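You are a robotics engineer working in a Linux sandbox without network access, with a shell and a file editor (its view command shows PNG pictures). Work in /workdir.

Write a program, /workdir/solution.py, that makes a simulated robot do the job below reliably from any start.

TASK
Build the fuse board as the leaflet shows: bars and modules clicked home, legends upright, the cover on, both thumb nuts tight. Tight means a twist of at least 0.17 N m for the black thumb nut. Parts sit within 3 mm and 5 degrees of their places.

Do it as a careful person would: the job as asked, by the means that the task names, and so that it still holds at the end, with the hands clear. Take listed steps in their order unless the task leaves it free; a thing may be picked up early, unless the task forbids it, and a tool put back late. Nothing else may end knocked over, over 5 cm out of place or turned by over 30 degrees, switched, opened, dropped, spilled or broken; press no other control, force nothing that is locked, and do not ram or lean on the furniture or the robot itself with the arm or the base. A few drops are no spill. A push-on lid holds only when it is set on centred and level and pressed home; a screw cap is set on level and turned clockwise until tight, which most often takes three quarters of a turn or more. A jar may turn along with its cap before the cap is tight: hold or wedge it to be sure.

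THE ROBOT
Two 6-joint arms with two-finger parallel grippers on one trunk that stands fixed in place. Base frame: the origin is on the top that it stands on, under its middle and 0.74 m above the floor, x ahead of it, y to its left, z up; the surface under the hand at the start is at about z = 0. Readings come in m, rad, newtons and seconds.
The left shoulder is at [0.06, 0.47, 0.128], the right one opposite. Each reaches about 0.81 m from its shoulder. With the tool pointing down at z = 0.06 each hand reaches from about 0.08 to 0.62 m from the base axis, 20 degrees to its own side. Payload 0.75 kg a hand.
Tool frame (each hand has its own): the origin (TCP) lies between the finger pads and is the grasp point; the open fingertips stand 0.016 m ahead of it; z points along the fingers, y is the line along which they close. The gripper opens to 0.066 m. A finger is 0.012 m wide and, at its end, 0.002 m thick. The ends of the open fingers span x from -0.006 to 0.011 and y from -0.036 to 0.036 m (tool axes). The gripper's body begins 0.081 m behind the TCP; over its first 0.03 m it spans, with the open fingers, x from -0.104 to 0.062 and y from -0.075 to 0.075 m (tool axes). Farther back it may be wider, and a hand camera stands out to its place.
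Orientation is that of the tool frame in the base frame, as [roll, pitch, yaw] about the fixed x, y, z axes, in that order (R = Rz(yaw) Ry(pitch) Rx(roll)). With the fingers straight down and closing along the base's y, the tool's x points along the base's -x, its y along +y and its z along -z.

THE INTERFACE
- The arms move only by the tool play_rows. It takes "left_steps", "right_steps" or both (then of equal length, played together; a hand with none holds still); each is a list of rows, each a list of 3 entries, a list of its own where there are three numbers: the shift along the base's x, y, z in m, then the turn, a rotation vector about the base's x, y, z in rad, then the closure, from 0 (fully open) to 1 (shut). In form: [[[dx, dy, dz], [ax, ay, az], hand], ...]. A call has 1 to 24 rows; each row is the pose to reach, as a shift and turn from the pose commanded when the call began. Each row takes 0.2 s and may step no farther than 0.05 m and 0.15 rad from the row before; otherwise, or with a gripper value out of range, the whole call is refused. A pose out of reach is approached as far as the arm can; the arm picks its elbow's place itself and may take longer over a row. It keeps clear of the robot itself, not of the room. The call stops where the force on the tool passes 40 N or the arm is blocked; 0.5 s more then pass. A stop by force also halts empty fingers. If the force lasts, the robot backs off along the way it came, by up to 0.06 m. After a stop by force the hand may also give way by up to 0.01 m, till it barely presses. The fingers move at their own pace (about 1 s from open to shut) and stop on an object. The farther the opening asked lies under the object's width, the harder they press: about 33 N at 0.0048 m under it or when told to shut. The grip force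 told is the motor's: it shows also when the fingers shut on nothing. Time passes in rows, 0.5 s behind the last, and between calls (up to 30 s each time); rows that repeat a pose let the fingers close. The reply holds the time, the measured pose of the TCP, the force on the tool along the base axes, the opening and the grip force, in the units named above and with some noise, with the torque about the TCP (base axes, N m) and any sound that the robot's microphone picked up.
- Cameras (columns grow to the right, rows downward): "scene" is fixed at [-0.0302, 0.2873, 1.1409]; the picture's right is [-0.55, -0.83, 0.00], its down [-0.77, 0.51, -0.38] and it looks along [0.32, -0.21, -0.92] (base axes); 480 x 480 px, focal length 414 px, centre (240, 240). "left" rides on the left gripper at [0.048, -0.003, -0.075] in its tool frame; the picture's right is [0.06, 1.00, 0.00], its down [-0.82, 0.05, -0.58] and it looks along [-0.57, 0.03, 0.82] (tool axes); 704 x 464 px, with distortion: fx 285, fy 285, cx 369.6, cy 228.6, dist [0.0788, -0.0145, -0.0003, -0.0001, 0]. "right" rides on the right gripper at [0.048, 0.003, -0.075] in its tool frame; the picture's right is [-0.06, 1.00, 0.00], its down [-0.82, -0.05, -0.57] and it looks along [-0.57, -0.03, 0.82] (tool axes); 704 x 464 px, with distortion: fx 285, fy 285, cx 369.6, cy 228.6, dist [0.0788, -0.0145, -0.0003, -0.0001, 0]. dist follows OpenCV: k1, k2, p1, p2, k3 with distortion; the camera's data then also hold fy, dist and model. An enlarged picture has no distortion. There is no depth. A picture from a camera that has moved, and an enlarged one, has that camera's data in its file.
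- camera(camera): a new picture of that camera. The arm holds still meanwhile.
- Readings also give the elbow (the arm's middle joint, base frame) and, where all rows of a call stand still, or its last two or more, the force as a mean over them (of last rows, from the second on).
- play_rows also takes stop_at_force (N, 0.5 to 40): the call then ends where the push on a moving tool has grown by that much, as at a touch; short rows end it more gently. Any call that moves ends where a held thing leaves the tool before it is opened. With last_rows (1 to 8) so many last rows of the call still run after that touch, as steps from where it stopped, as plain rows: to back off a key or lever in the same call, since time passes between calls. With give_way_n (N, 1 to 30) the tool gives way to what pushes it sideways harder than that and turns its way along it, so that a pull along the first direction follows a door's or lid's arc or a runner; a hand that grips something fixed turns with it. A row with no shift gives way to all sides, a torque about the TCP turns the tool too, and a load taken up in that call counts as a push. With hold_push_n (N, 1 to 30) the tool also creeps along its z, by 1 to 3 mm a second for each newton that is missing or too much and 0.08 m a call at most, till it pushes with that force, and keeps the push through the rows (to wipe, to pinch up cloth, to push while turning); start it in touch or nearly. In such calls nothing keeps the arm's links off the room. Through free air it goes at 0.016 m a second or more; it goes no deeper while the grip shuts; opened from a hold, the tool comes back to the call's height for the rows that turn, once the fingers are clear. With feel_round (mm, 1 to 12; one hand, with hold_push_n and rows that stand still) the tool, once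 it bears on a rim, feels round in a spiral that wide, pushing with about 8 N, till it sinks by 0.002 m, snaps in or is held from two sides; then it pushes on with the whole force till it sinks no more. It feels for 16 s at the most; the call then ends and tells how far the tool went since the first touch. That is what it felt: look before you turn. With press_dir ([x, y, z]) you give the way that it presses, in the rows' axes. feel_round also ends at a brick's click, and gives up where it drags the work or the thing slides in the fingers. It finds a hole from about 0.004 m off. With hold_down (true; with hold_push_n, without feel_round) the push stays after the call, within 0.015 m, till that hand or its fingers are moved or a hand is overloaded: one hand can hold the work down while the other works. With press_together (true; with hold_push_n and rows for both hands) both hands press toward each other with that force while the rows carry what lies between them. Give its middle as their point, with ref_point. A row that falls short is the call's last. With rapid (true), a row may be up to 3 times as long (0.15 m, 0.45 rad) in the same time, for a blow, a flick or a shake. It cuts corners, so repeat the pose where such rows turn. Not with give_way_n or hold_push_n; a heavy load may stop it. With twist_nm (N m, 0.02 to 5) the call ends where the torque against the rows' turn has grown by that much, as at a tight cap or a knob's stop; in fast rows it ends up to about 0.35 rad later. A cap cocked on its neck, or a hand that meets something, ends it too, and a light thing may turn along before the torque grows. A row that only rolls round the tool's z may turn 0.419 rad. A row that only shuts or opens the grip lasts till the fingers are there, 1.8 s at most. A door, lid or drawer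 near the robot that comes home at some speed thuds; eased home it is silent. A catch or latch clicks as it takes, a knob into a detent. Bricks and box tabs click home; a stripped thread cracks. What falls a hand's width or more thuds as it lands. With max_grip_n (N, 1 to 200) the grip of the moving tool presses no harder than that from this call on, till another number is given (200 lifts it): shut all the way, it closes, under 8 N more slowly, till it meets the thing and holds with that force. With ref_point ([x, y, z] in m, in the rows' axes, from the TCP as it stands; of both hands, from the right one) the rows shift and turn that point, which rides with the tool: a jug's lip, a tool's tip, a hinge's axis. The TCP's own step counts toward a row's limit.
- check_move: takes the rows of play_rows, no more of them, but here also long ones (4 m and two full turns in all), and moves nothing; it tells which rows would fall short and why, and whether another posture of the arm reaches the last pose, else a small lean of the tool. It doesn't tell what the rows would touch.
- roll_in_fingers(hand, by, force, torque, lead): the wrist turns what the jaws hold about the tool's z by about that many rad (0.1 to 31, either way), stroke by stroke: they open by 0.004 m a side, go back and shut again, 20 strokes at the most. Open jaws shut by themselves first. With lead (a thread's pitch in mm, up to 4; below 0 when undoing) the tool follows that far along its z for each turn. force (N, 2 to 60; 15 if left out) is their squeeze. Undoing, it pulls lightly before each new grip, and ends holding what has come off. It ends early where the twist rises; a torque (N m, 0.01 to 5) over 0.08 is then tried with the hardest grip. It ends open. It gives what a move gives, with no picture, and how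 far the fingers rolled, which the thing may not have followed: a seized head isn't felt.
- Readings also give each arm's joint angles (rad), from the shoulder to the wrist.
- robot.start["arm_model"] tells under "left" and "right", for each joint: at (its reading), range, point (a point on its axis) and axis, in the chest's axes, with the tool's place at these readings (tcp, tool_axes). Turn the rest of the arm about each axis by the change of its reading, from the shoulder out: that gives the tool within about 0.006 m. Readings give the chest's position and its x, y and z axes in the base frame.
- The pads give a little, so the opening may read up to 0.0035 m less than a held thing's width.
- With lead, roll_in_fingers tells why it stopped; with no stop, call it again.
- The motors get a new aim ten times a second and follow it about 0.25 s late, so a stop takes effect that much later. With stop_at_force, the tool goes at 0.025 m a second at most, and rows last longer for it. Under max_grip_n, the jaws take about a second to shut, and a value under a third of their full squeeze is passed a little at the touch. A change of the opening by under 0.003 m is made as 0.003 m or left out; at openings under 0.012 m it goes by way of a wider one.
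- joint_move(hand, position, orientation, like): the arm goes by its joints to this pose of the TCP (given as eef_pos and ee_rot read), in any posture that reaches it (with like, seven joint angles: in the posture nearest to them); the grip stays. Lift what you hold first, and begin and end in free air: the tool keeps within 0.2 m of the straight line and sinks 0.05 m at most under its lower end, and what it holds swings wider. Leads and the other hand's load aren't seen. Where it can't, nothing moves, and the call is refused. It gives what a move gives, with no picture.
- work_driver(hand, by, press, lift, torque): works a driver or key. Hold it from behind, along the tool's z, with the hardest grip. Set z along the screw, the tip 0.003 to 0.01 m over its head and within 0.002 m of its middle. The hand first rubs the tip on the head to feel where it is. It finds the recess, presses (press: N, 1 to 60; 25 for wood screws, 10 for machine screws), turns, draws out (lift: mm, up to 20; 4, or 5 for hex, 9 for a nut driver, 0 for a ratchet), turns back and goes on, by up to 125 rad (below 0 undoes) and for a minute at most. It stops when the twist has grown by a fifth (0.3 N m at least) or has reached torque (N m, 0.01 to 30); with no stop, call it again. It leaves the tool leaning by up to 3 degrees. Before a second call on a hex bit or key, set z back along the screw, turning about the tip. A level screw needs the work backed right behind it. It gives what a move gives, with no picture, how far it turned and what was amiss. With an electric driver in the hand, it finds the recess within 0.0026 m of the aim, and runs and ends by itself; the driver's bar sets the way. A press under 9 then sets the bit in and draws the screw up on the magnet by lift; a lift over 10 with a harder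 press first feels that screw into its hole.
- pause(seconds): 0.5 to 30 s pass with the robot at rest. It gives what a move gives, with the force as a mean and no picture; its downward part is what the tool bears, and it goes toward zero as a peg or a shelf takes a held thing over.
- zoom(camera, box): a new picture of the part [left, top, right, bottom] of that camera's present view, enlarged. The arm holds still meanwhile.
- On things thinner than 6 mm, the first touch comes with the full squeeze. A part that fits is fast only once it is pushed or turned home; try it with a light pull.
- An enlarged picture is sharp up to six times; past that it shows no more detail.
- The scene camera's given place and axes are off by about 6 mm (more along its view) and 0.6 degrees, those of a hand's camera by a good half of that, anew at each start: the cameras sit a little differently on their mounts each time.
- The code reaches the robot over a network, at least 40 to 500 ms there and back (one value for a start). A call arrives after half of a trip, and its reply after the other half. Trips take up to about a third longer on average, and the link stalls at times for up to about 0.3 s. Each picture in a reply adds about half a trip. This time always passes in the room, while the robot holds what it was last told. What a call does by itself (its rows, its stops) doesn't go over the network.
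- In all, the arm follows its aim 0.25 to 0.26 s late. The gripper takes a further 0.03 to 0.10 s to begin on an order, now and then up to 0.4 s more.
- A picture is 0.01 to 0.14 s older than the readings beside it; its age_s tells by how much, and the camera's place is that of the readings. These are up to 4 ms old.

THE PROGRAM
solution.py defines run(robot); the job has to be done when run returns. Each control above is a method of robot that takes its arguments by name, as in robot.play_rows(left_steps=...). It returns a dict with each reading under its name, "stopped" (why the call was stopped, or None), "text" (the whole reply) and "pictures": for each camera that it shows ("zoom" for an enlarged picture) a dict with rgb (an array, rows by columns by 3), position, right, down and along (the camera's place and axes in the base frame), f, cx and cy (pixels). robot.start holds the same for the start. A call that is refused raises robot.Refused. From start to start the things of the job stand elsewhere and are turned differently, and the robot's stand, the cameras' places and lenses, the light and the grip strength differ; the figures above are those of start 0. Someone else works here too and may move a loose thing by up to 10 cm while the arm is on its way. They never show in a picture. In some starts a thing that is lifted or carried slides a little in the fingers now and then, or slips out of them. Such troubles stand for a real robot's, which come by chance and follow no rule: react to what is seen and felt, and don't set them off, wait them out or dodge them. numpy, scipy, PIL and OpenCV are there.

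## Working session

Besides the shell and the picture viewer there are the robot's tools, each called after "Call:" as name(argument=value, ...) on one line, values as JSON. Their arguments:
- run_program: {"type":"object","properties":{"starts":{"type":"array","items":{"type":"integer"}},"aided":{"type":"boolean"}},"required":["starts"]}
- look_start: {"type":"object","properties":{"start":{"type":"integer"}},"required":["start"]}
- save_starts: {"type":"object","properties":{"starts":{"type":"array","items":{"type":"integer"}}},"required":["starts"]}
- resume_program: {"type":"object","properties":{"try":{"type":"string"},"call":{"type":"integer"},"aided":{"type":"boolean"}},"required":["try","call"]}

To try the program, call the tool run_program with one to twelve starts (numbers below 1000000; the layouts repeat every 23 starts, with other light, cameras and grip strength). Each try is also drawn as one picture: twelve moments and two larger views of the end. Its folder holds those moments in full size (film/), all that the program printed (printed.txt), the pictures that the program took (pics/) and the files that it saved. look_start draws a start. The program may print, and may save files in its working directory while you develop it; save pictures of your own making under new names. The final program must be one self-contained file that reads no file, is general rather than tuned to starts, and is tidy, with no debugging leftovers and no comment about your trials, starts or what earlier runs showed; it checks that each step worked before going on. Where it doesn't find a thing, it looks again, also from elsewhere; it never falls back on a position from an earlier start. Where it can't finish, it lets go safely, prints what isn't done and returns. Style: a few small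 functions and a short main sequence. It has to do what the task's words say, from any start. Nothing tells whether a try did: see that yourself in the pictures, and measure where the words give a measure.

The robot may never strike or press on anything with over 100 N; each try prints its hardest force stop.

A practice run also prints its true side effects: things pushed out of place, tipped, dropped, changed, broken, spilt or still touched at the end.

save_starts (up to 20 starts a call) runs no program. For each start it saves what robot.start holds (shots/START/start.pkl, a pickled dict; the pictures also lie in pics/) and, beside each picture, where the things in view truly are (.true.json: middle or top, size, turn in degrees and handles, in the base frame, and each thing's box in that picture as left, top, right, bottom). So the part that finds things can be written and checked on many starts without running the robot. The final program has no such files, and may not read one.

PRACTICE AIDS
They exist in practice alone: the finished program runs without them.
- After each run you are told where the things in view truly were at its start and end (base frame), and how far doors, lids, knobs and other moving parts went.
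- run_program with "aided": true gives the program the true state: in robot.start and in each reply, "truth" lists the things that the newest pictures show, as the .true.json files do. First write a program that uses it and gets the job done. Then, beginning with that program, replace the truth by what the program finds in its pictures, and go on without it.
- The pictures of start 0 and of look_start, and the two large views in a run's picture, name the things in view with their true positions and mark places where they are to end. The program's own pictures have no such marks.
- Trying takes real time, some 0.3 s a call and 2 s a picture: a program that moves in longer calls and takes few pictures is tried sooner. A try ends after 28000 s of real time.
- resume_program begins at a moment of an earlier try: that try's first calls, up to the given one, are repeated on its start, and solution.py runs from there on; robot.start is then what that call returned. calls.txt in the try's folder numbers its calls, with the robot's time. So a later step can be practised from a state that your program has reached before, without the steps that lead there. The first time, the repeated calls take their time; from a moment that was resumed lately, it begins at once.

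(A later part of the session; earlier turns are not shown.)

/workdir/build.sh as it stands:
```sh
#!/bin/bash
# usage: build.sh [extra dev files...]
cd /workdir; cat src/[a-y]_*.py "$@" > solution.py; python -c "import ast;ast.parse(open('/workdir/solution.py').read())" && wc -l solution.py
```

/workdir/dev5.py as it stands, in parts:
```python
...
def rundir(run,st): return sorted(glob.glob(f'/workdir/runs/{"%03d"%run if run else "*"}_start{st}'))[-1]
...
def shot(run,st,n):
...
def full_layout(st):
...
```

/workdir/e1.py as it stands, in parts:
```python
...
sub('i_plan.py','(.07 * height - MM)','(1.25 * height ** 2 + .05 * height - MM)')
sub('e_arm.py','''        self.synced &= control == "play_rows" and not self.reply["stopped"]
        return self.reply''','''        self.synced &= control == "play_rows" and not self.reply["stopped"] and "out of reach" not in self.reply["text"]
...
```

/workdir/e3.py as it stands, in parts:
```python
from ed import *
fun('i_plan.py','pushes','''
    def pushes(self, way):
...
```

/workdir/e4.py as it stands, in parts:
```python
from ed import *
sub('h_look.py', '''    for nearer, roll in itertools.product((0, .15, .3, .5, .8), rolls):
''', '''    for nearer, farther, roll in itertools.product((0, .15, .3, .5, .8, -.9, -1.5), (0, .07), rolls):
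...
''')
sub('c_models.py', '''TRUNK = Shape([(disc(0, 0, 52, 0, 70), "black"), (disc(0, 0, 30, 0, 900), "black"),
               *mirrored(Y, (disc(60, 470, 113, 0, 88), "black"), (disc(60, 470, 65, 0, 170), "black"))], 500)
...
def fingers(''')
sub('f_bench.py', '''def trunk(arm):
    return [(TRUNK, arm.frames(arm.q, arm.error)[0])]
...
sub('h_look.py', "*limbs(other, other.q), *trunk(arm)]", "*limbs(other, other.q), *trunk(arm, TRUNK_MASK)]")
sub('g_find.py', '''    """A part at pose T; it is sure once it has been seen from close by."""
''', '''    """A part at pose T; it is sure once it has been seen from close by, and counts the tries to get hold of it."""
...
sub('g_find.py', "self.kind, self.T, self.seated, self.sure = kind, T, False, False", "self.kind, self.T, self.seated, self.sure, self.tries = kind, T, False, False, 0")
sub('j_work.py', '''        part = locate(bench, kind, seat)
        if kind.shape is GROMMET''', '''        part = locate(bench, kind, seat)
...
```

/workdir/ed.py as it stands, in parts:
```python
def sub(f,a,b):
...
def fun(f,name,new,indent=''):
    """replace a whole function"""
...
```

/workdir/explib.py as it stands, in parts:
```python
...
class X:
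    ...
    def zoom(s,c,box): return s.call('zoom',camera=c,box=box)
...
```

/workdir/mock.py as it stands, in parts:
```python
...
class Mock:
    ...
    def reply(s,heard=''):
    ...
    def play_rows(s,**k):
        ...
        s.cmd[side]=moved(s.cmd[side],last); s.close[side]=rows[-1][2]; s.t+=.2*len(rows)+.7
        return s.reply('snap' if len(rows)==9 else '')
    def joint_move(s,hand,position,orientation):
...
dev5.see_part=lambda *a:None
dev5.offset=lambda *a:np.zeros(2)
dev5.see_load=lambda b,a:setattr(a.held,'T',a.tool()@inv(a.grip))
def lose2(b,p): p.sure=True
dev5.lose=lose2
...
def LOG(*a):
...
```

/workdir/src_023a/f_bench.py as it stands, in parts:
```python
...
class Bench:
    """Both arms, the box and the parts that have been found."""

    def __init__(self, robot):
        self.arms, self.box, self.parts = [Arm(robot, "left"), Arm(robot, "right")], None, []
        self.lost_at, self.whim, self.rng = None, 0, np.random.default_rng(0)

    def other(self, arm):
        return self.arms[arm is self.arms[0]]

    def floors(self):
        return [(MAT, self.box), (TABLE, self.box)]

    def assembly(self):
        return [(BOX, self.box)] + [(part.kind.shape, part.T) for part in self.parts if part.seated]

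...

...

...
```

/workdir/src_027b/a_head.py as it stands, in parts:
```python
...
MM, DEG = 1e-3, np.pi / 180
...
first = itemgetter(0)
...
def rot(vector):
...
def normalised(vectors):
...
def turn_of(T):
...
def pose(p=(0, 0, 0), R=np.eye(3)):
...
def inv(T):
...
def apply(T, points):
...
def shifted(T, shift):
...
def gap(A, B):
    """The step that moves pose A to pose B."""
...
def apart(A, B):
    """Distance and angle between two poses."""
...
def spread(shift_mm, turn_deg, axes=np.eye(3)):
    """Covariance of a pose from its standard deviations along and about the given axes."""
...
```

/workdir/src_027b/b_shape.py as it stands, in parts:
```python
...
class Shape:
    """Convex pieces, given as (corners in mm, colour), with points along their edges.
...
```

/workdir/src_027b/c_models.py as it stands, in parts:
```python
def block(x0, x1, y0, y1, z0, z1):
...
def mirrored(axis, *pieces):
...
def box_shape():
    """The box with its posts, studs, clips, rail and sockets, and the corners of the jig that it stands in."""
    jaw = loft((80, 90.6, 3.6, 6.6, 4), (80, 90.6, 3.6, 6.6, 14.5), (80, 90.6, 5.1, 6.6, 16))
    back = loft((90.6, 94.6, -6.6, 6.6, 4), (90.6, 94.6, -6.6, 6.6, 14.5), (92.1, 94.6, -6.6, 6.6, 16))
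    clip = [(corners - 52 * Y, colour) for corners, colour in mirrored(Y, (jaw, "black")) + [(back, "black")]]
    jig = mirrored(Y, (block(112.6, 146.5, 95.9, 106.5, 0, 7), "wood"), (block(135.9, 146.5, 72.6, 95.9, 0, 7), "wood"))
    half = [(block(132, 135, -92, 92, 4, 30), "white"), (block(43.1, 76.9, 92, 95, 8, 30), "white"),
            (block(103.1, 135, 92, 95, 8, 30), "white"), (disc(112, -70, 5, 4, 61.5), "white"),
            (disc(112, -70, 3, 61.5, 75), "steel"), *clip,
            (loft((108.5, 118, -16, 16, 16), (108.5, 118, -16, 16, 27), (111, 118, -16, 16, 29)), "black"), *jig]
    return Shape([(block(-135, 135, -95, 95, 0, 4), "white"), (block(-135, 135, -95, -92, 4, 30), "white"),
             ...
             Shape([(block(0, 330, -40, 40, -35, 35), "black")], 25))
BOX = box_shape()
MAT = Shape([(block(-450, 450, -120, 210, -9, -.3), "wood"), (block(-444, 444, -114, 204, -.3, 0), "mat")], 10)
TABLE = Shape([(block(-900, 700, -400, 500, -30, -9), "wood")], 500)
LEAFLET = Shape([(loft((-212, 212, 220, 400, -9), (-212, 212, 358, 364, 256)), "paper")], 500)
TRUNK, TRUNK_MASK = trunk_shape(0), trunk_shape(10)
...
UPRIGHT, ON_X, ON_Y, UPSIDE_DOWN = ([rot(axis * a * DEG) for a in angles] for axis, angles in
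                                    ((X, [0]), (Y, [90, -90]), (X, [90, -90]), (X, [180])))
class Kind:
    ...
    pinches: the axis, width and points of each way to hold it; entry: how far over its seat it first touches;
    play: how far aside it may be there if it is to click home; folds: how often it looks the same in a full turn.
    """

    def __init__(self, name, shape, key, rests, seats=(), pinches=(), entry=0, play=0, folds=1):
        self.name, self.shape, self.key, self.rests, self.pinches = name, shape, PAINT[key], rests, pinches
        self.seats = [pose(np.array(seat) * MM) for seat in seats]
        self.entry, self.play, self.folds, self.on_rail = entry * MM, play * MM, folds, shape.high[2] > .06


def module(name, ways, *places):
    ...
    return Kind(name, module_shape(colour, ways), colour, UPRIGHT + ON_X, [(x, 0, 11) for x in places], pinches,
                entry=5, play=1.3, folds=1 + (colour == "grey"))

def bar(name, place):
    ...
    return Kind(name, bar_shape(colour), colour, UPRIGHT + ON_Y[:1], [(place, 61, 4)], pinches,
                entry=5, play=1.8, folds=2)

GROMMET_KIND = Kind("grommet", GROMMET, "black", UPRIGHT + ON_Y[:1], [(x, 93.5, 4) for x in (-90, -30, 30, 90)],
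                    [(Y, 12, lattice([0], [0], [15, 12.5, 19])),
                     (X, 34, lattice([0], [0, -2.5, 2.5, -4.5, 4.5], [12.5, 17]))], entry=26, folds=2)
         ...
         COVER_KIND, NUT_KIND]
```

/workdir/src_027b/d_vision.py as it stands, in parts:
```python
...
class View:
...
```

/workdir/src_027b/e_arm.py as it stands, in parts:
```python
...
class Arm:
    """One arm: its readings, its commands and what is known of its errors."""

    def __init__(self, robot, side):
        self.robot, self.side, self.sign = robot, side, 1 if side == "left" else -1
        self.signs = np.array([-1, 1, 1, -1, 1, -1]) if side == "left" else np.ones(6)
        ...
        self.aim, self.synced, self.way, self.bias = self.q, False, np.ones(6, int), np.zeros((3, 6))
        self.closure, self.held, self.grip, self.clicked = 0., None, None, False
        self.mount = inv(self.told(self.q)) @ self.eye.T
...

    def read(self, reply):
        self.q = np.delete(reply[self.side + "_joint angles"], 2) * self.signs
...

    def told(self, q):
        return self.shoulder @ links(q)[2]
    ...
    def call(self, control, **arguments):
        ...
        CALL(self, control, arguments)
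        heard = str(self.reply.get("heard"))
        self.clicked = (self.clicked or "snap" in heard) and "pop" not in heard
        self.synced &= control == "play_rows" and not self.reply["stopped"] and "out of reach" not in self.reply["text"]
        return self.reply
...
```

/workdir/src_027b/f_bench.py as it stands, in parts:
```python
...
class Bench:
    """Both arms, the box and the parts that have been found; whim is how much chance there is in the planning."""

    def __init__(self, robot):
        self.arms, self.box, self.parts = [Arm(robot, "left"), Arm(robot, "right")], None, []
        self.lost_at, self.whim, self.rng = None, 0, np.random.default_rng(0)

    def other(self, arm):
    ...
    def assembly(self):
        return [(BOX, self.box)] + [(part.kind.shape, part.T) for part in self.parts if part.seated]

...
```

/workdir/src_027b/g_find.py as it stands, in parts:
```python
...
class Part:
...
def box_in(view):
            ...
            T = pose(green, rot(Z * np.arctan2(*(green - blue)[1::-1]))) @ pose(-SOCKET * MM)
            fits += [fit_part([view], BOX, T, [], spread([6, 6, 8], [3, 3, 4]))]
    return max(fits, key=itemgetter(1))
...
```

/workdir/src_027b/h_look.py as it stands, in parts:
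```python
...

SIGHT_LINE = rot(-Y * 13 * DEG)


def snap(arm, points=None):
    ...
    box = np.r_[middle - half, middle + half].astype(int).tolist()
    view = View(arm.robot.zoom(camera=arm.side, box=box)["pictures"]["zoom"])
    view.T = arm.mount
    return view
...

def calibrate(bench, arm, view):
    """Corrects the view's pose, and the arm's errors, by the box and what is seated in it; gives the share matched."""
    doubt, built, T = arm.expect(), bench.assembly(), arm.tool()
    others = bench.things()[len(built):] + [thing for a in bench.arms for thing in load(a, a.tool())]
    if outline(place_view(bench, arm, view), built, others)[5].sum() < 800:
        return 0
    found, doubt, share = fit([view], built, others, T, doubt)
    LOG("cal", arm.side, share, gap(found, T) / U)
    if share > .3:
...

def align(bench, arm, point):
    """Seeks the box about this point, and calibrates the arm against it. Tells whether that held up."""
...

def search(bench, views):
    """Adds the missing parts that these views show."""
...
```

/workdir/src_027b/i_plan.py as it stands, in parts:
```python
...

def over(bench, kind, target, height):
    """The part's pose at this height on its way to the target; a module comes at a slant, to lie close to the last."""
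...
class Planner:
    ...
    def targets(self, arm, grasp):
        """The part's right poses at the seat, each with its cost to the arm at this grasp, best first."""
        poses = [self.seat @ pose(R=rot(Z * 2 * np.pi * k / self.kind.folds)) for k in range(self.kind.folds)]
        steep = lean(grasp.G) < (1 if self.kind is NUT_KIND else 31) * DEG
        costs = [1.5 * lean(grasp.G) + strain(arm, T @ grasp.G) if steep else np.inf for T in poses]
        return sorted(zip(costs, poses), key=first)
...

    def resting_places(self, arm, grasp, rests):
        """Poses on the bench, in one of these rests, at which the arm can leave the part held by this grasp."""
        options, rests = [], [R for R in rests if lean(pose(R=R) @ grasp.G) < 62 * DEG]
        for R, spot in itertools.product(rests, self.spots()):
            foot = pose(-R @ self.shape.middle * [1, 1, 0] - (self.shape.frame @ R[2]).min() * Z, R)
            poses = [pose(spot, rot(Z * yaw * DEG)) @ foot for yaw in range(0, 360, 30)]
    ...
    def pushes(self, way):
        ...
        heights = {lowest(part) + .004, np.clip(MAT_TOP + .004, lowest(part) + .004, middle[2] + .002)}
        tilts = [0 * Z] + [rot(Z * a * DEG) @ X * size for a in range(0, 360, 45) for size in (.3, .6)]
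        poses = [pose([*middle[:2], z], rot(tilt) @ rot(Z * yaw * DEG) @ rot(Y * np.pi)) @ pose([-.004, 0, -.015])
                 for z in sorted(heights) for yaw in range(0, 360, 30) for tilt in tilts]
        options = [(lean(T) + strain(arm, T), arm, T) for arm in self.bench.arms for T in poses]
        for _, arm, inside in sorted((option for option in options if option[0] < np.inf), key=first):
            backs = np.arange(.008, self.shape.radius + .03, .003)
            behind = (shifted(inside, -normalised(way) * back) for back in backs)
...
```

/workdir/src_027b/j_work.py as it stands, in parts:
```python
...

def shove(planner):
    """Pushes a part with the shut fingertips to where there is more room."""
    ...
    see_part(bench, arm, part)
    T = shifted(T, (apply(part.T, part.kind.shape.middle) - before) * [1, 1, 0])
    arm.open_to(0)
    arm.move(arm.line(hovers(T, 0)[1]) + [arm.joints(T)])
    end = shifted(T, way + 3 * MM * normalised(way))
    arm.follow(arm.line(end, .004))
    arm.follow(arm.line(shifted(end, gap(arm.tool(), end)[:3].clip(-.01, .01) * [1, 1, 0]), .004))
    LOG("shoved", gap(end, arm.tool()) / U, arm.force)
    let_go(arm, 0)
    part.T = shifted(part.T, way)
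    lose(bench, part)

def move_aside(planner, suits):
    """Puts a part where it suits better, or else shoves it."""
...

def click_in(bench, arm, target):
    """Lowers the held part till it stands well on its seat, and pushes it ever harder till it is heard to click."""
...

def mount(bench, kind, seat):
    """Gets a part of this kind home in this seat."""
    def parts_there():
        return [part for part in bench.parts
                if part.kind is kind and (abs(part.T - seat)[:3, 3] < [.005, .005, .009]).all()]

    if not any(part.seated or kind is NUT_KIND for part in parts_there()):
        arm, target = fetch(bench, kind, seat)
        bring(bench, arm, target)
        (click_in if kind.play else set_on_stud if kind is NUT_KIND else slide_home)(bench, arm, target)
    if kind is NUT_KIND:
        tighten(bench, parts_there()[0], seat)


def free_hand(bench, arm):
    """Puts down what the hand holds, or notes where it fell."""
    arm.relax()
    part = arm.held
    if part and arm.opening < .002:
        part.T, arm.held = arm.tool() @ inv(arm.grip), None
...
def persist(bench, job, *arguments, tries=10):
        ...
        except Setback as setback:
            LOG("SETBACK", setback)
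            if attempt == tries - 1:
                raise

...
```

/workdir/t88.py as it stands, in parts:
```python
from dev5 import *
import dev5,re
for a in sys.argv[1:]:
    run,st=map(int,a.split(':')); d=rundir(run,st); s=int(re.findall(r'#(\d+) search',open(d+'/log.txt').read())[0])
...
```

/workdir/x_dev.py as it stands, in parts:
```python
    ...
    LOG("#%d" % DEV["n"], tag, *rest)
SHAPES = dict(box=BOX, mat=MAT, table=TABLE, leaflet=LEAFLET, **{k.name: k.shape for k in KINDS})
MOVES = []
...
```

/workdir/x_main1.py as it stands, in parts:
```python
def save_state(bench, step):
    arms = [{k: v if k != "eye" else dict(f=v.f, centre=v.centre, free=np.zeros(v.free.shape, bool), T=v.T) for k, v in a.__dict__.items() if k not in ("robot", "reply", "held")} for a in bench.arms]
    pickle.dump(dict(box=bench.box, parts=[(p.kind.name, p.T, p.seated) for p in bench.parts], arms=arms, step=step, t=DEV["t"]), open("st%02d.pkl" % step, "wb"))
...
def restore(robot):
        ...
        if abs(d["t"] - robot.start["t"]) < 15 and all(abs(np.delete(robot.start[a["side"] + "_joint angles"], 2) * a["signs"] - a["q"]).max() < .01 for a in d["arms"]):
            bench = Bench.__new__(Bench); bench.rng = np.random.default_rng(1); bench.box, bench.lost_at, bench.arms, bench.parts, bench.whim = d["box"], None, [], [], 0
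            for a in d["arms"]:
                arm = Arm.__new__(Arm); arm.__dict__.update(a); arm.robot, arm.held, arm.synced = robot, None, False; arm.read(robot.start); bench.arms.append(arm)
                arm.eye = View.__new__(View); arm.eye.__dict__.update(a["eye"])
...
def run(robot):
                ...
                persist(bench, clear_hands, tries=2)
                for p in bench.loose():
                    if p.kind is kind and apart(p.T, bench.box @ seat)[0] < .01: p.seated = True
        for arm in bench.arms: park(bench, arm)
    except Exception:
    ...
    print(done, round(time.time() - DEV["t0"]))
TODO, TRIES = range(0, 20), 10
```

```bash
cd /workdir; cat > e5.py <<'E'
from ed import *
sub('c_models.py','''    """The box with its posts, studs, clips, rail and sockets, and the corners of the jig that it stands in."""''','''    """The box with its posts, studs, clips, rail and sockets."""''')
sub('c_models.py','''    jig = mirrored(Y, (block(112.6, 146.5, 95.9, 106.5, 0, 7), "wood"), (block(135.9, 146.5, 72.6, 95.9, 0, 7), "wood"))
''','')
sub('c_models.py','''"black"), *jig]''','''"black")]''')
sub('c_models.py','''BOX = box_shape()
''','''BOX = box_shape()
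JIG = Shape(mirrored(X, *mirrored(Y, (block(112.6, 146.5, 95.9, 106.5, 0, 7), "wood"),
                                  (block(135.9, 146.5, 72.6, 95.9, 0, 7), "wood"))))
''')
sub('f_bench.py','return [(BOX, self.box)] + [','return [(JIG, self.box), (BOX, self.box)] + [')
sub('g_find.py','''            fits += [fit_part([view], BOX, T, [], spread([6, 6, 8], [3, 3, 4]))]''','''            fits += [fit([view], [(BOX, T), (JIG, T)], [], T, spread([6, 6, 8], [3, 3, 4]))[::2]]''')
E
python e5.py; sed -i 's/SHAPES = dict(box=BOX, /SHAPES = dict(box=BOX, jig=JIG, /' x_dev.py dev5.py
cat > t90.py <<'E'
from dev5 import *
def shift_of(v,things,others):
    B=[T for s,T in things if s is BOX][0]
    allth=things+others
    seated=[(s,T) for s,T in allth if s not in (MAT,TABLE,LEAFLET,JIG) and (abs((inv(B)@T)[:2,3])<[.136,.096]).all()]
    rest=[x for x in allth if not any(x is y for y in seated)]
    rest=[(s,T) for s,T in allth if s is not JIG and not ((abs((inv(B)@T)[:2,3])<[.136,.096]).all() and s not in (MAT,TABLE,LEAFLET))]
    jig,_,a=fit([v],[(JIG,B)],seated+rest,B,spread(6,1.))
    box,_,b=fit([v],[(s,jig@inv(B)@T) for s,T in seated],rest+[(JIG,jig)],jig,spread([6,6,3],2))
    c=block(-135,135,-95,95,0,0)[::2]*MM
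    d=apply(inv(jig)@box,c)-c
    return a,b,d/MM,gap(B,jig)/U,B
for f in sorted(glob.glob('runs/%s/log.txt'%sys.argv[1])):
    run,st=int(f[5:8]),int(f.split('start')[1].split('/')[0])
    ns=[int(l.split()[2][1:]) for l in open(f) if l.split()[3:4]==['search']]
    for n0 in ns[:int(sys.argv[2])]:
      for n in range(n0-11,n0+1):
        try: d=pickle.load(open(rundir(run,st)+'/s%03d.pkl'%n,'rb'))
        except Exception: continue
        if d['tag']!='search': continue
        v,th,ot=shot(run,st,n)
        B=[T for s,T in th if s is BOX][0]
        if v.sees(v.project(apply(B,block(-140,140,-100,100,7,7)[::2]*MM))).sum()<int(sys.argv[3]): continue
        a,b,d,g,B=shift_of(v,th,ot)
        print(run,st,n,'%.2f %.2f'%(a,b),'max',abs(d[:,:2]).max(0).round(1),'z',d[:,2].round(0),'jig',g.round(1),flush=True)
E
export OMP_NUM_THREADS=1; python t90.py '027_start[67]*' 1 4; python t90.py '027_start81' 9 3
```

```text
27 81 15 0.61 0.54 max [0.1 0.2] z [0. 0. 1. 1.] jig [ 0.2 -0.1 -0.6  0.1  0.   0. ]
27 81 235 0.42 0.45 max [8.2 2.6] z [8. 9. 0. 2.] jig [ 2.6  0.3 -1.5 -0.1 -0.2 -0.4]
27 81 331 0.50 0.48 max [7.4 1.7] z [8. 8. 0. 0.] jig [ 0.2  2.3 -2.   0.   0.5 -0.3]
```

```bash
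cd /workdir; export OMP_NUM_THREADS=1; python t90.py '027_start[67][0-46-9]' 1 3 | cut -c1-80 | head -30
```

```text
27 69 14 0.64 0.58 max [0.2 0.1] z [-0. -0.  0.  0.] jig [-0.  -0.1  0.1  0.1 -0
27 69 15 0.61 0.58 max [0.2 0.1] z [0. 0. 1. 2.] jig [-0.  -0.1 -0.6  0.3  0.2  
27 70 15 0.59 0.55 max [0.2 0.1] z [-0. -0.  0.  0.] jig [-0.1 -0.2 -0.   0.1 -0
27 71 15 0.59 0.52 max [0.1 0.2] z [-0.  1.  1.  1.] jig [-0.1 -0.1 -0.7  0.1  0
27 73 15 0.63 0.55 max [0.2 0.2] z [1. 1. 0. 1.] jig [ 0.  -0.2 -0.4  0.1  0.1  
27 74 15 0.61 0.57 max [0.2 0.1] z [-0.  0.  1.  1.] jig [ 0.  -0.1 -0.6  0.2  0
27 76 15 0.59 0.57 max [0.1 0.1] z [0. 0. 0. 0.] jig [-0.1 -0.1 -0.2  0.  -0.   
27 79 15 0.62 0.57 max [0.3 0.2] z [-1. -0.  1.  1.] jig [-0.1 -0.2 -0.3  0.3  0
```

```bash
cd /workdir; cat > e6.py <<'E'
from ed import *
# --- sounds shared by the arms
sub('e_arm.py','''    """One arm: its readings, its commands and what is known of its errors."""

    def __init__(self, robot, side):
        self.robot, self.side, self.sign = robot, side, 1 if side == "left" else -1''','''    """One arm: its readings, its commands and what is known of its errors. Both arms keep one list of sounds."""

    def __init__(self, robot, side, sounds):
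        self.robot, self.side, self.sign, self.sounds = robot, side, 1 if side == "left" else -1, sounds''')
sub('e_arm.py','self.closure, self.held, self.grip, self.clicked = 0., None, None, False','self.closure, self.held, self.grip = 0., None, None')
sub('e_arm.py','''        heard = str(self.reply.get("heard"))
        self.clicked = (self.clicked or "snap" in heard) and "pop" not in heard
''','''        self.listen(self.reply)
''')
sub('e_arm.py','''    def told(self, q):''','''    def listen(self, reply):
        self.sounds += [sound for sound in ("snap", "pop") if sound in str(reply.get("heard"))]

    def told(self, q):''')
sub('h_look.py','''    view = View(arm.robot.zoom(camera=arm.side, box=box)["pictures"]["zoom"])
    view.T''','''    reply = arm.robot.zoom(camera=arm.side, box=box)
    arm.listen(reply)
    view = View(reply["pictures"]["zoom"])
    view.T''')
sub('f_bench.py','''    """Both arms, the box and the parts that have been found; whim is how much chance there is in the planning."""

    def __init__(self, robot):
        self.arms, self.box, self.parts = [Arm(robot, "left"), Arm(robot, "right")], None, []
        self.lost_at, self.whim, self.rng = None, 0, np.random.default_rng(0)
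''','''    """Both arms, the box and the parts that have been found.

    sounds: what has been heard in this step; shaken: whether the box may have been moved;
    whim: how much chance there is in the planning.
    """

    def __init__(self, robot):
        self.box, self.parts, self.sounds, self.shaken = None, [], [], False
        self.arms = [Arm(robot, side, self.sounds) for side in ("left", "right")]
        self.lost_at, self.whim, self.rng = None, 0, np.random.default_rng(0)

    def clicked(self):
        return self.sounds[-1:] == ["snap"]
''')
# --- kinds
sub('c_models.py','''    play: how far aside it may be there if it is to click home; folds: how often it looks the same in a full turn.
    """

    def __init__(self, name, shape, key, rests, seats=(), pinches=(), entry=0, play=0, folds=1):''','''    play: how far aside it may be there if it is to click home; top: where it is pressed then;
    folds: how often it looks the same in a full turn.
    """

    def __init__(self, name, shape, key, rests, seats=(), pinches=(), entry=0, play=0, top=Z, folds=1):''')
sub('c_models.py','''        self.seats = [pose(np.array(seat) * MM) for seat in seats]
        self.entry, self.play, self.folds, self.on_rail = entry * MM, play * MM, folds, shape.high[2] > .06
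''','''        self.seats, self.top = [pose(np.array(seat) * MM) for seat in seats], np.array(top) * MM
        self.entry, self.play, self.folds, self.on_rail = entry * MM, play * MM, folds, shape.high[2] > .06

    def alike(self, T):
        """The poses in which the part looks as it does at pose T."""
        return [T @ pose(R=rot(Z * 2 * np.pi * k / self.folds)) for k in range(self.folds)]
''')
sub('c_models.py','entry=5, play=1.3, folds','entry=5, play=1.3, top=(0, 4, 67), folds')
sub('c_models.py','entry=5, play=1.8, folds','entry=5, play=1.8, top=(0, 0, 24), folds')
sub('i_plan.py','''        poses = [self.seat @ pose(R=rot(Z * 2 * np.pi * k / self.kind.folds)) for k in range(self.kind.folds)]
        steep = lean(grasp.G) < (1 if self.kind is NUT_KIND else 31) * DEG
''','''        poses, steep = self.kind.alike(self.seat), lean(grasp.G) < (1 if self.kind is NUT_KIND else 31) * DEG
''')
# --- fingertips
sub('i_plan.py','''def over(bench,''','''def pointing(point, tilts):
    """Tool poses, upright but for one of these tilts, that put the shut fingertips at the point."""
    return [pose(point, rot(tilt) @ rot(Z * yaw * DEG) @ rot(Y * np.pi)) @ pose([-.004, 0, -.015])
            for yaw in range(0, 360, 30) for tilt in tilts]


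def easiest(arms, poses):
    """The pairs of an arm and one of these tool poses that it reaches, the most comfortable first."""
    options = [(lean(T) + strain(arm, T), arm, T) for arm in arms for T in poses]
    return [(arm, T) for cost, arm, T in sorted(options, key=first) if cost < np.inf]


def over(bench,''')
sub('i_plan.py','''        poses = [pose([*middle[:2], z], rot(tilt) @ rot(Z * yaw * DEG) @ rot(Y * np.pi)) @ pose([-.004, 0, -.015])
                 for z in sorted(heights) for yaw in range(0, 360, 30) for tilt in tilts]
        options = [(lean(T) + strain(arm, T), arm, T) for arm in self.bench.arms for T in poses]
        for _, arm, inside in sorted((option for option in options if option[0] < np.inf), key=first):
''','''        poses = [T for z in sorted(heights) for T in pointing([*middle[:2], z], tilts)]
        for arm, inside in easiest(self.bench.arms, poses):
''')
sub('i_plan.py','''    def resting_places(self, arm, grasp, rests):
        """Poses on the bench, in one of these rests, at which the arm can leave the part held by this grasp."""''','''    def resting_places(self, arm, grasp, rests, drop=0):
        """Poses, this high over the bench and in one of these rests, at which the arm can let the part go."""''')
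sub('i_plan.py','''- (self.shape.frame @ R[2]).min() * Z, R)''','''+ (drop - (self.shape.frame @ R[2]).min()) * Z, R)''')
# --- work
sub('j_work.py','''def shove(planner):''','''def sweep(arm, T, way):
    """Takes the shut fingertips down to tool pose T, moves them firmly by this level shift and draws them back."""
    arm.open_to(0)
    arm.move(arm.line(hovers(T, 0)[1]) + [arm.joints(T)])
    end = shifted(T, way + 3 * MM * normalised(way))
    arm.follow(arm.line(end, .004))
    arm.follow(arm.line(shifted(end, gap(arm.tool(), end)[:3].clip(-.01, .01) * [1, 1, 0]), .004))
    LOG("shoved", gap(end, arm.tool()) / U, arm.force)
    let_go(arm, 0)


def shove(planner):''')
sub('j_work.py','''    T = shifted(T, (apply(part.T, part.kind.shape.middle) - before) * [1, 1, 0])
    arm.open_to(0)
    arm.move(arm.line(hovers(T, 0)[1]) + [arm.joints(T)])
    end = shifted(T, way + 3 * MM * normalised(way))
    arm.follow(arm.line(end, .004))
    arm.follow(arm.line(shifted(end, gap(arm.tool(), end)[:3].clip(-.01, .01) * [1, 1, 0]), .004))
    LOG("shoved", gap(end, arm.tool()) / U, arm.force)
    let_go(arm, 0)
''','''    sweep(arm, shifted(T, (apply(part.T, part.kind.shape.middle) - before) * [1, 1, 0]), way)
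''')
sub('j_work.py','''def move_aside(planner, suits):''','''def point_at(bench, arms, poses):
    """Takes one of these arms over one of these tool poses at which the shut hand has room. Gives arm and pose."""
    for arm, T in easiest(arms, poses):
        if passable(arm, [T, *hovers(T, 0)], 0, bench.things(), 1.5 * MM):
            park(bench, bench.other(arm))
            reach(bench, arm, hovers(T, 0)[0])
            return arm, T
    raise Setback("the fingertips have no room")


def nudge_box(bench, arm, shift):
    """Pushes the box, which lies out of its jig by this shift, back by the wall that stands out most."""
    k = abs(shift).argmax()
    out, along = bench.box[:3, k] * np.sign(shift[k]), bench.box[:3, 1 - k]
    lead_in = abs(shift[k]) + .012
    start = bench.box[:3, 3] + out * (BOX.high[k] + lead_in) + .02 * Z
    poses = [T for aside in (0, -.06, .06) for T in pointing(start + aside * along, [.45 * np.cross(Z, out)])]
    sweep(*point_at(bench, [arm], poses), -out * lead_in)


def settle_box(bench):
    """Sees to it that the box stands in its jig, and calibrates the arms anew if it did not."""
    for attempt, arm in enumerate(bench.arms * 4):
        shift = box_shift(bench, arm)
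        if abs(shift).max() < 2.5 * MM:
            break
        with suppress(Setback):
            nudge_box(bench, arm, shift)
    for arm in bench.arms if attempt else ():
        park(bench, bench.other(arm))
        arm.loosen()
        tune(bench, arm)
    bench.shaken = False


def move_aside(planner, suits):''')
fun('j_work.py','click_in','''
def press_home(bench, part, seat):
    """Presses on a part that stands in the mouth of its seat with the shut fingertips. Tells whether it clicked."""
    def in_mouth():
        askew = min(apart(part.T, T)[1] for T in part.kind.alike(seat))
        return (offset(part, seat) < [.004, .007]).all() and askew < 8 * DEG

    if not bench.clicked() and in_mouth():
        arm, T = point_at(bench, bench.arms, pointing(apply(seat, part.kind.top) + .01 * Z, [0 * Z]))
        see_part(bench, arm, part)
        if in_mouth():
            arm.open_to(0)
            approach(arm, T)
            arm.follow(arm.line(shifted(T, -.01 * Z), .0025))
            for newtons in (16, 24, 31, 37, 44):
                if not bench.clicked():
                    arm.push(shifted(T, -.01 * Z), newtons)
                    LOG("pressed", newtons, gap(shifted(T, -.01 * Z), arm.tool()) / U, bench.clicked())
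            let_go(arm, .02)
    if bench.clicked():
        part.T, part.seated = seat, True
    return part.seated


def click_in(bench, arm, target):
    """Lowers the held part till it stands well on its seat, and pushes it ever harder till it is heard to click.

    A part that is held by one end would tilt and jam: it is let go and pressed in the middle.
    """
    part, home = arm.held, over(bench, arm.held.kind, target, 0)
    by_one_end, hardest, pushed = abs(apply(arm.grip, PAD)[:2]).max() > .02, [37, 40, 44, 48], False
    for attempt in range(16):
        bench.shaken |= pushed
        line_up(bench, arm, target, pushed or attempt % 4 == 3)
        arm.follow(arm.line(shifted(home, -.002 * Z) @ arm.grip, .0025))
        LOG("peck", miss(arm, home) / MM, gap(home, arm.tool() @ inv(arm.grip)) / U, arm.force)
        along, across, high = miss(arm, home)
        pushed = bool(high < .002 or max(along, across) < part.kind.play * (1 + attempt / 12))
        for newtons in () if not pushed else (12,) if by_one_end else (16, 24, 31, hardest.pop(0)):
            if not bench.clicked():
                arm.push(home @ arm.grip, newtons)
                LOG("pushed", newtons, gap(target, arm.tool() @ inv(arm.grip)) / U, bench.clicked())
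        if not pushed:
            arm.relax()
        if bench.clicked() or pushed and by_one_end:
            release(arm, target)
            if press_home(bench, part, target):
                return
        if not (hardest and arm.held):
            break
    raise Setback(f"the {part.kind.name} does not click home")
''')
fun('j_work.py','mount','''
def mount(bench, kind, seat):
    """Gets a part of this kind home in this seat."""
    def parts_there():
        return [part for part in bench.parts
                if part.kind is kind and (abs(part.T - seat)[:3, 3] < [.005, .005, .009]).all()]

    if bench.shaken:
        settle_box(bench)
    if not (any(part.seated or kind is NUT_KIND for part in parts_there())
            or kind.play and press_home(bench, locate(bench, kind, seat), seat)):
        arm, target = fetch(bench, kind, seat)
        bring(bench, arm, target)
        (click_in if kind.play else set_on_stud if kind is NUT_KIND else slide_home)(bench, arm, target)
    if kind is NUT_KIND:
        tighten(bench, parts_there()[0], seat)
    bench.shaken |= "pop" in bench.sounds
    bench.sounds.clear()
''')
fun('j_work.py','free_hand','''
def put_away(bench, arm):
    """Leaves the held part on the bench: upright if it can be, else anyhow, and at need from a little height."""
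    part, shape = arm.held, arm.held.kind.shape
    arm.withdraw(max(0, CRUISE - lowest(load(arm, arm.tool()))) * Z)
    park(bench, bench.other(arm))
    planner, grasp = Planner(bench, part, part.T), Grasp(arm.grip, arm.opening)
    rests = UPRIGHT + sorted(ON_X + ON_Y + UPSIDE_DOWN, key=lambda R: abs(R[2]) @ (shape.high - shape.low))
    as_held = rot(Y * np.pi) @ arm.grip[:3, :3].T
    for drop, R in [*itertools.product((0, .005), rests), (.002, as_held), (.015, as_held)]:
        for T in planner.resting_places(arm, grasp, [R], drop):
            set_down(bench, arm, T)
            return lose(bench, part) if drop else None
    raise Setback(f"no place to put the {part.kind.name} down")


def free_hand(bench, arm):
    """Puts down what the hand holds, or notes where it fell. A part that has clicked home is left there."""
    arm.relax()
    part = arm.held
    if part and arm.opening < .002:
        part.T, arm.held = arm.tool() @ inv(arm.grip), None
        lose(bench, part)
        arm.open_to(.03)
    elif part and bench.clicked():
        let_go(arm, release_opening(arm.opening + .002))
    elif part and bench.other(arm).held is part:
        let_go(arm, arm.opening + .01, .07)
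    elif part:
        put_away(bench, arm)
''')
sub('j_work.py','''            LOG("SETBACK", setback)
''','''            LOG("SETBACK", setback)
            bench.shaken = True
''')
# --- looking
sub('e_arm.py','''    def read(self, reply):''','''    def loosen(self):
        """Trusts what has been learnt less."""
        self.doubt = self.doubt + np.diag((ARM_ERRORS / 6) ** 2)

    def read(self, reply):''')
sub('h_look.py','''    calibrate(bench, arm, view)
    for slant, roll in (((-.3, .3 * arm.sign), -90), ((.1, .3 * arm.sign), -150), ((-.4, 0), 30)):
        view = look_from(bench, arm, bench.box[:3, 3], .24, slant, arm.sign * roll + np.array([-20, 0, 20]))
        if calibrate(bench, arm, view) < .38:
            return False
        SHOW("align", view, bench)
    return True
''','''    calibrate(bench, arm, view)
    return tune(bench, arm)
''')
sub('h_look.py','''def align(bench, arm, point):''','''def tune(bench, arm):
    """Calibrates the arm against the box from three sides. Tells whether all views matched well."""
    shares = []
    for slant, roll in (((-.3, .3 * arm.sign), -90), ((.1, .3 * arm.sign), -150), ((-.4, 0), 30)):
        view = look_from(bench, arm, bench.box[:3, 3], .24, slant, arm.sign * roll + np.array([-20, 0, 20]))
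        shares.append(calibrate(bench, arm, view))
        SHOW("align", view, bench)
    return min(shares) >= .38


def align(bench, arm, point):''')
sub('h_look.py','''def search(bench, views):''','''def box_shift(bench, arm):
    """The largest shift of the box's corners out of the jig, along the box's x and y; if any, the arm goes by the jig."""
    park(bench, bench.other(arm))
    view = place_view(bench, arm, look_from(bench, arm, bench.box[:3, 3], .38, (0, 0), (-15, 0, 15)))
    things, count, corners = bench.things(), len(bench.assembly()), block(-135, 135, -95, 95, 0, 0) * MM
    jig, _, jig_share = fit([view], things[:1], things[1:], bench.box, spread(6, 1))
    seen = [(shape, jig @ inv(bench.box) @ T) for shape, T in things]
    box, _, share = fit([view], seen[1:count], seen[:1] + seen[count:], jig, spread([6, 6, 3], 2))
    shifts = (apply(inv(jig) @ box, corners) - corners)[:, :2] * (min(jig_share, share) > .3)
    SHOW("box", view, bench, jig_share, share, shifts[::2] / MM, gap(bench.box, jig) / U)
    if abs(shifts).max() >= JIG_PLAY:
        arm.loosen()
        arm.learn(bench.box @ inv(jig) @ arm.tool(), spread(2, .5))
    return shifts[abs(shifts).argmax(0), [0, 1]]


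def search(bench, views):''')
sub('j_work.py','abs(shift).max() < 2.5 * MM','abs(shift).max() < JIG_PLAY')
sub('h_look.py','''SIGHT_LINE = rot(-Y * 13 * DEG)
''','''SIGHT_LINE = rot(-Y * 13 * DEG)
JIG_PLAY = 2.2 * MM
''')
E
python e6.py
python - <<'E'
s=open('/workdir/x_main1.py').read()
s=s.replace('''if k not in ("robot", "reply", "held")}''','''if k not in ("robot", "reply", "held", "sounds")}''')
s=s.replace('''bench.whim = d["box"], None, [], [], 0
''','''bench.whim = d["box"], None, [], [], 0; bench.sounds, bench.shaken = [], SHAKEN
''')
s=s.replace('''arm.robot, arm.held, arm.synced = robot, None, False;''','''arm.robot, arm.held, arm.synced, arm.sounds = robot, None, False, bench.sounds;''')
s=s.replace('''                for p in bench.loose():
                    if p.kind is kind and apart(p.T, bench.box @ seat)[0] < .01: p.seated = True
''','''                break
''')
s=s.replace("TODO, TRIES = range(0, 20), 10","TODO, TRIES, SHAKEN = range(0, 20), 10, False")
open('/workdir/x_main1.py','w').write(s)
s=open('/workdir/mock.py').read()
s=s.replace("'snap' if len(rows)==9 else ''","'snap' if len(rows)==9 and sys._getframe(3).f_code.co_name=='push' else ''")
open('/workdir/mock.py','w').write(s)
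E
export OMP_NUM_THREADS=1; python mock.py 0; cat x_todo.py
python - <<'E'
import pickle,glob
for st in (73,75,81):
    calls=[l.split() for l in open(f'/workdir/runs/027_start{st}/calls.txt') if l[0].isdigit()]
    for step in (4,7,8,9,18):
        try: t=pickle.load(open(f'/workdir/runs/027_start{st}/st%02d.pkl'%step,'rb'))['t']
        except Exception as e: continue
        print(st,step,round(t,1),[c[0] for c in calls if abs(float(c[1])-t)<.15])
E
```

```text
    SETBACK the fingertips have no room
TODO = range(0, 4)
73 4 313.9 ['155']
73 7 543.9 ['266']
73 8 735.4 ['364']
73 9 806.3 ['408']
73 18 1273.8 ['664']
75 4 311.8 ['169']
81 4 411.4 ['202']
81 7 676.0 ['318']
81 8 1099.0 ['563']
81 9 1192.8 ['606']Traceback (most recent call last):
  File "/workdir/mock.py", line 44, in <module>
    persist(b,mount,kind,b.box@seat,tries=3)
    ~~~~~~~^^^^^^^^^^^^^^^^^^^^^^^^^^^^^^^^^
  File "/workdir/src/j_work.py", line 424, in persist
    return job(bench, *arguments)
  File "/workdir/src/j_work.py", line 374, in mount
    settle_box(bench)
    ~~~~~~~~~~^^^^^^^
  File "/workdir/src/j_work.py", line 139, in settle_box
    shift = box_shift(bench, arm)
  File "/workdir/src/h_look.py", line 134, in box_shift
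    view = place_view(bench, arm, look_from(bench, arm, bench.box[:3, 3], .38, (0, 0), (-15, 0, 15)))
                                  ~~~~~~~~~^^^^^^^^^^^^^^^^^^^^^^^^^^^^^^^^^^^^^^^^^^^^^^^^^^^^^^^^^
  File "/workdir/src/h_look.py", line 71, in look_from
    return snap(arm)
  File "/workdir/src/h_look.py", line 17, in snap
    reply = arm.robot.zoom(camera=arm.side, box=box)
            ^^^^^^^^^^^^^^
AttributeError: 'Mock' object has no attribute 'zoom'
```

```bash
cd /workdir; python - <<'E'
from ed import *
sub('j_work.py','''            let_go(arm, .02)
''','''            let_go(arm, 0)
''')
s=open('/workdir/mock.py').read()
s=s.replace("def lose2(","dev5.box_shift=lambda b,a:np.zeros(2)\ndef lose2(")
open('/workdir/mock.py','w').write(s)
E
export OMP_NUM_THREADS=1; V=1 python mock.py 0 2>&1 | grep -B12 -m1 SETBACK | cut -c1-150
```

```text
    force [0 0 0]
    pushed 10 [-1.51  4.82 -7.02  1.17  0.55 -0.11]
    pick blue neutral bar right 40.000000000000014 [-28.   4.  12.] [ 0.64 -0.77  0.  ] 0.041999999999999996
    at grasp [-0.17 -0.06 -0.08 -0.03  0.04  0.03]
    width 23.0 24.0
    hand over [299.04  31.15 130.72] [12.  0. 13.] [ 0.  0. -1.]
    at grasp [ 0.01 -0.   -0.02  0.   -0.    0.  ]
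    width 13.0 14.0
    above [-0.02 -0.01 -0.01 -0.    0.01 -0.03]
    peck [ 0.01  0.06 -2.01] [-0.03 -0.01 -2.01 -0.    0.01 -0.03] [0 0 0]
    force [0 0 0]
    pushed 16 [-3.23  4.45 -8.67  1.03  1.02  0.32] True
    SETBACK the fingertips have no room
```

```bash
cd /workdir; cat > t91.py <<'E'
from dev5 import *
b=full_layout(0)
for kind in KINDS[1:3]+MODULES:
  for s in kind.seats:
    seat=b.box@s
    b.parts=[p for p in b.parts if p.seated]+[Part(kind,shifted(seat,.003*Z))]
    opts=easiest(b.arms,pointing(apply(seat,kind.top)+.01*Z,[0*Z]))
    ok=[(a.side,round(turn_of(T@inv(pose(R=rot(Y*np.pi))))[2]/DEG)) for a,T in opts if passable(a,[T,*hovers(T,0)],0,b.things(),1.5*MM)]
    print(kind.name,len(opts),len(ok),ok[:4])
    b.parts[-1].T=seat; b.parts[-1].seated=True
b.parts+=[Part(k,b.box@s) for k in (GROMMET_KIND,COVER_KIND) for s in k.seats]
for k in (0,1):
  for sg in (-1,1):
    out,along=b.box[:3,k]*sg,b.box[:3,1-k]
    start=b.box[:3,3]+out*(BOX.high[k]+.02)+.02*Z
    poses=[T for aside in (0,-.06,.06) for T in pointing(start+aside*along,[.45*np.cross(Z,out)])]
    print(k,sg,BOX.high[k],[sum(passable(a,[T,*hovers(T,0)],0,b.things(),1.5*MM) for a,T in easiest([arm],poses)) for arm in b.arms],poses[0][:3,2]@out)
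E
export OMP_NUM_THREADS=1; python t91.py
```

```text
blue neutral bar 11 11 [('left', -30), ('left', -60), ('left', -90), ('left', 0)]
green earth bar 11 0 []
red main switch 11 11 [('left', -30), ('left', -60), ('left', -90), ('left', 0)]
white trip switch 11 11 [('left', -30), ('left', -60), ('left', -90), ('left', 0)]
black breaker 11 11 [('left', -30), ('left', -60), ('left', -90), ('left', 0)]
purple breaker 11 11 [('left', -30), ('left', -60), ('left', -90), ('left', 0)]
purple breaker 11 11 [('left', -30), ('left', -60), ('left', -90), ('left', 0)]
yellow breaker 19 11 [('left', -30), ('left', -90), ('left', -60), ('left', -120)]
blue breaker 22 7 [('right', -30), ('right', 180), ('right', -60), ('left', 150)]
blue breaker 17 11 [('right', 30), ('right', 60), ('right', 90), ('right', 0)]
green breaker 11 11 [('right', 30), ('right', 60), ('right', 90), ('right', 0)]
grey blank 11 11 [('right', 30), ('right', 60), ('right', 90), ('right', 0)]
0 -1 0.135 [32, 0] -0.4349655341112303
0 1 0.135 [0, 33] -0.4349655341112303
1 -1 0.095 [9, 0] -0.4349655341112304
1 1 0.095 [0, 0] -0.4349655341112302
```

```bash
cd /workdir; python - <<'E'
from ed import *
fun('i_plan.py','pointing','''
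def pointing(point, leans):
    """Tool poses that put the shut fingertips at the point: upright, and leaning to all sides by these angles."""
    tilts = [0 * Z] + [rot(Z * a * DEG) @ X * size for a in range(0, 360, 45) for size in leans]
    return [pose(point, rot(tilt) @ rot(Z * yaw * DEG) @ rot(Y * np.pi)) @ pose([-.004, 0, -.015])
            for yaw in range(0, 360, 30) for tilt in tilts]
''')
sub('i_plan.py','''        tilts = [0 * Z] + [rot(Z * a * DEG) @ X * size for a in range(0, 360, 45) for size in (.3, .6)]
        poses = [T for z in sorted(heights) for T in pointing([*middle[:2], z], tilts)]''','''        poses = [T for z in sorted(heights) for T in pointing([*middle[:2], z], (.3, .6))]''')
sub('j_work.py','+ .01 * Z, [0 * Z]))','+ .01 * Z, (.2, .4)))')
fun('j_work.py','nudge_box','''
def nudge_box(bench, arm, shift):
    """Pushes the box, which lies out of its jig by this shift, back along the larger part of it, by one of its walls."""
    k = abs(shift).argmax()
    out, along = bench.box[:3, k] * np.sign(shift[k]), bench.box[:3, 1 - k]
    points = [bench.box[:3, 3] + (side * BOX.high[k] + .018) * out + aside * along + .02 * Z
              for side in (1, -1) for aside in (0, -.06, .06)]
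    _, T = point_at(bench, [arm], [T for point in points for T in pointing(point, [.3])])
    to_wall = next((way for way in np.arange(0, .02, MM)
                    if clearance(hand(shifted(T, -way * out), 0), bench.assembly(), MM) < 0), .02)
    sweep(arm, shifted(T, abs(shift[k]) * out), -(to_wall + abs(shift[k])) * out)
''')
s=open('/workdir/t91.py').read()
s=s.replace("[0*Z]))","(.2,.4)))").replace("opts if passable","opts[:40] if passable").replace("round(turn_of(T@inv(pose(R=rot(Y*np.pi))))[2]/DEG)","round(lean(T)/DEG)")
s=s[:s.index("b.parts+=[Part(k")]+'''
dev5.park=dev5.reach=lambda *a:None
dev5.sweep=lambda arm,T,way:print('   ',arm.side,apply(inv(b.box)@T,np.array([.004,0,.015]))/MM,round(lean(T)/DEG),way/MM)
for kinds in ((GROMMET_KIND,BUSBAR_KIND),(COVER_KIND,)):
  b.parts+=[Part(k,b.box@s) for k in kinds for s in k.seats]
  for p in b.parts: p.seated=True
  for sh in ([.008,0],[-.008,0],[0,.008],[0,-.008]):
    print(sh); t=time.time()
    for arm in b.arms:
        try: nudge_box(b,arm,np.array(sh))
        except Setback as s: print('   ',arm.side,s)
    print('   %.1f'%(time.time()-t))
'''
open('/workdir/t91.py','w').write('import dev5\n'+s)
E
export OMP_NUM_THREADS=1; python t91.py
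```

```text
blue neutral bar 192 40 [('left', 0), ('left', 0), ('left', 0), ('left', 0)]
green earth bar 197 30 [('right', 11), ('right', 11), ('right', 11), ('right', 11)]
red main switch 189 40 [('left', 0), ('left', 0), ('left', 0), ('left', 0)]
white trip switch 209 40 [('left', 0), ('left', 0), ('left', 0), ('left', 0)]
black breaker 209 40 [('left', 0), ('left', 0), ('left', 0), ('left', 0)]
purple breaker 222 40 [('left', 0), ('left', 0), ('left', 0), ('left', 0)]
purple breaker 248 40 [('left', 0), ('left', 0), ('left', 0), ('left', 0)]
yellow breaker 229 34 [('left', 0), ('left', 0), ('left', 0), ('left', 0)]
blue breaker 222 25 [('right', 0), ('right', 0), ('right', 0), ('right', 11)]
blue breaker 231 36 [('right', 0), ('right', 0), ('right', 0), ('right', 0)]
green breaker 247 40 [('right', 0), ('right', 0), ('right', 0), ('right', 0)]
grey blank 223 40 [('right', 0), ('right', 0), ('right', 0), ('right', 0)]
[0.008, 0]
    left [-109.   60.   20.] 0 [ 0.16 16.   -0.  ]
    right [161.   0.  20.] 0 [ 0.13 13.   -0.  ]
   0.2
[-0.008, 0]
    left [-161.   60.   20.] 0 [ -0.16 -16.     0.  ]
    right [109.  60.  20.] 0 [ -0.16 -16.     0.  ]
   0.2
[0, 0.008]
    left [-60. -69.  20.] 0 [-14.     0.14  -0.  ]
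    right [ 60. -69.  20.] 0 [-13.     0.13  -0.  ]
   0.2
[0, -0.008]
    left [-60.  69.  20.] 0 [13.   -0.13  0.  ]
    right [  60. -121.   20.] 0 [16.   -0.16  0.  ]
   0.2
[0.008, 0]
    left the fingertips have no room
    right [161.  60.  20.] 0 [ 0.1 10.  -0. ]
   0.7
[-0.008, 0]
    left [-161.   60.   20.] 0 [ -0.1 -10.    0. ]
    right the fingertips have no room
   0.7
[0, 0.008]
    left [-60. 121.  20.] 0 [-10.    0.1  -0. ]
    right the fingertips have no room
   0.6
[0, -0.008]
    left [ -60. -121.   20.] 0 [10.  -0.1  0. ]
    right [  60. -121.   20.] 0 [10.  -0.1  0. ]
   0.3
```

```bash
cd /workdir; export OMP_NUM_THREADS=1; sed -i 's/^dev5.offset=lambda \*a:np.zeros(2)/dev5.offset=lambda p,t:np.zeros(2)+(apart(p.T,t)[0]>.02)/' mock.py; python mock.py 0; echo 'TODO, SHAKEN = range(8, 11), True' > x_todo.py; ./build.sh x_dev.py x_main1.py x_todo.py
```

```text
0 sim 660 s, 377 calls, cpu 22
2218 solution.py
```

Call:
resume_program(try="027_start81", call=563)

```text
start 81: the program ran to its end; ended at 1630 s after 257 calls; force stops 8, the hardest at 45 N; side effects: none; picture: runs/028_start81/film.png
truly, at the start (base frame, m): slide-in grommet middle [0.484, 0.505, 0.006], turned -170.0 degrees; slide-in grommet middle [0.475, 0.424, 0.021], turned 123.0 degrees; slide-in grommet middle [0.523, 0.289, 0.019], turned -148.0 degrees; slide-in grommet middle [0.489, 0.233, 0.021], turned -66.0 degrees; orange busbar middle [0.442, -0.231, 0.021], turned -89.0 degrees; fuse board cover middle [0.305, 0.345, 0.033], turned -90.0 degrees; blue neutral bar middle [0.44, -0.011, 0.016], turned -72.0 degrees; green earth bar middle [0.471, 0.057, 0.016], turned -7.0 degrees; red main switch middle [0.153, -0.155, 0.023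], turned 180.0 degrees; white trip switch middle [0.293, -0.147, 0.027], turned 54.0 degrees; black breaker middle [0.37, -0.318, 0.047], turned -90.0 degrees; purple breaker middle [0.245, -0.22, 0.047], turned -90.0 degrees; purple breaker middle [0.37, -0.367, 0.047], turned -90.0 degrees; yellow breaker middle [0.245, -0.318, 0.047], turned -90.0 degrees; blue breaker middle [0.37, -0.269, 0.047], turned -90.0 degrees; blue breaker middle [0.245, -0.367, 0.047], turned -90.0 degrees
truly, at the end (base frame, m): slide-in grommet middle [0.399, 0.071, 0.026], turned -90.0 degrees; slide-in grommet middle [0.398, 0.131, 0.026], turned 90.0 degrees; slide-in grommet middle [0.399, 0.011, 0.026], turned 91.0 degrees; slide-in grommet middle [0.399, -0.049, 0.026], turned -90.0 degrees; orange busbar middle [0.264, 0.04, 0.025], turned -90.0 degrees; fuse board cover middle [0.305, 0.344, 0.033], turned -90.0 degrees; blue neutral bar middle [0.366, 0.099, 0.025], turned 90.0 degrees; green earth bar middle [0.367, -0.017, 0.025], turned -89.0 degrees; red main switch middle [0.305, 0.13, 0.058], turned -90.0 degrees; white trip switch middle [0.305, 0.094, 0.058], turned -90.0 degrees; black breaker middle [0.306, 0.067, 0.058], turned -90.0 degrees; purple breaker middle [0.306, 0.049, 0.058], turned -90.0 degrees; purple breaker middle [0.37, -0.368, 0.047], turned -90.0 degrees; yellow breaker middle [0.245, -0.319, 0.047], turned -90.0 degrees; blue breaker middle [0.37, -0.27, 0.047], turned -90.0 degrees; blue breaker middle [0.245, -0.368, 0.047], turned -90.0 degrees
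+++ 2435
```

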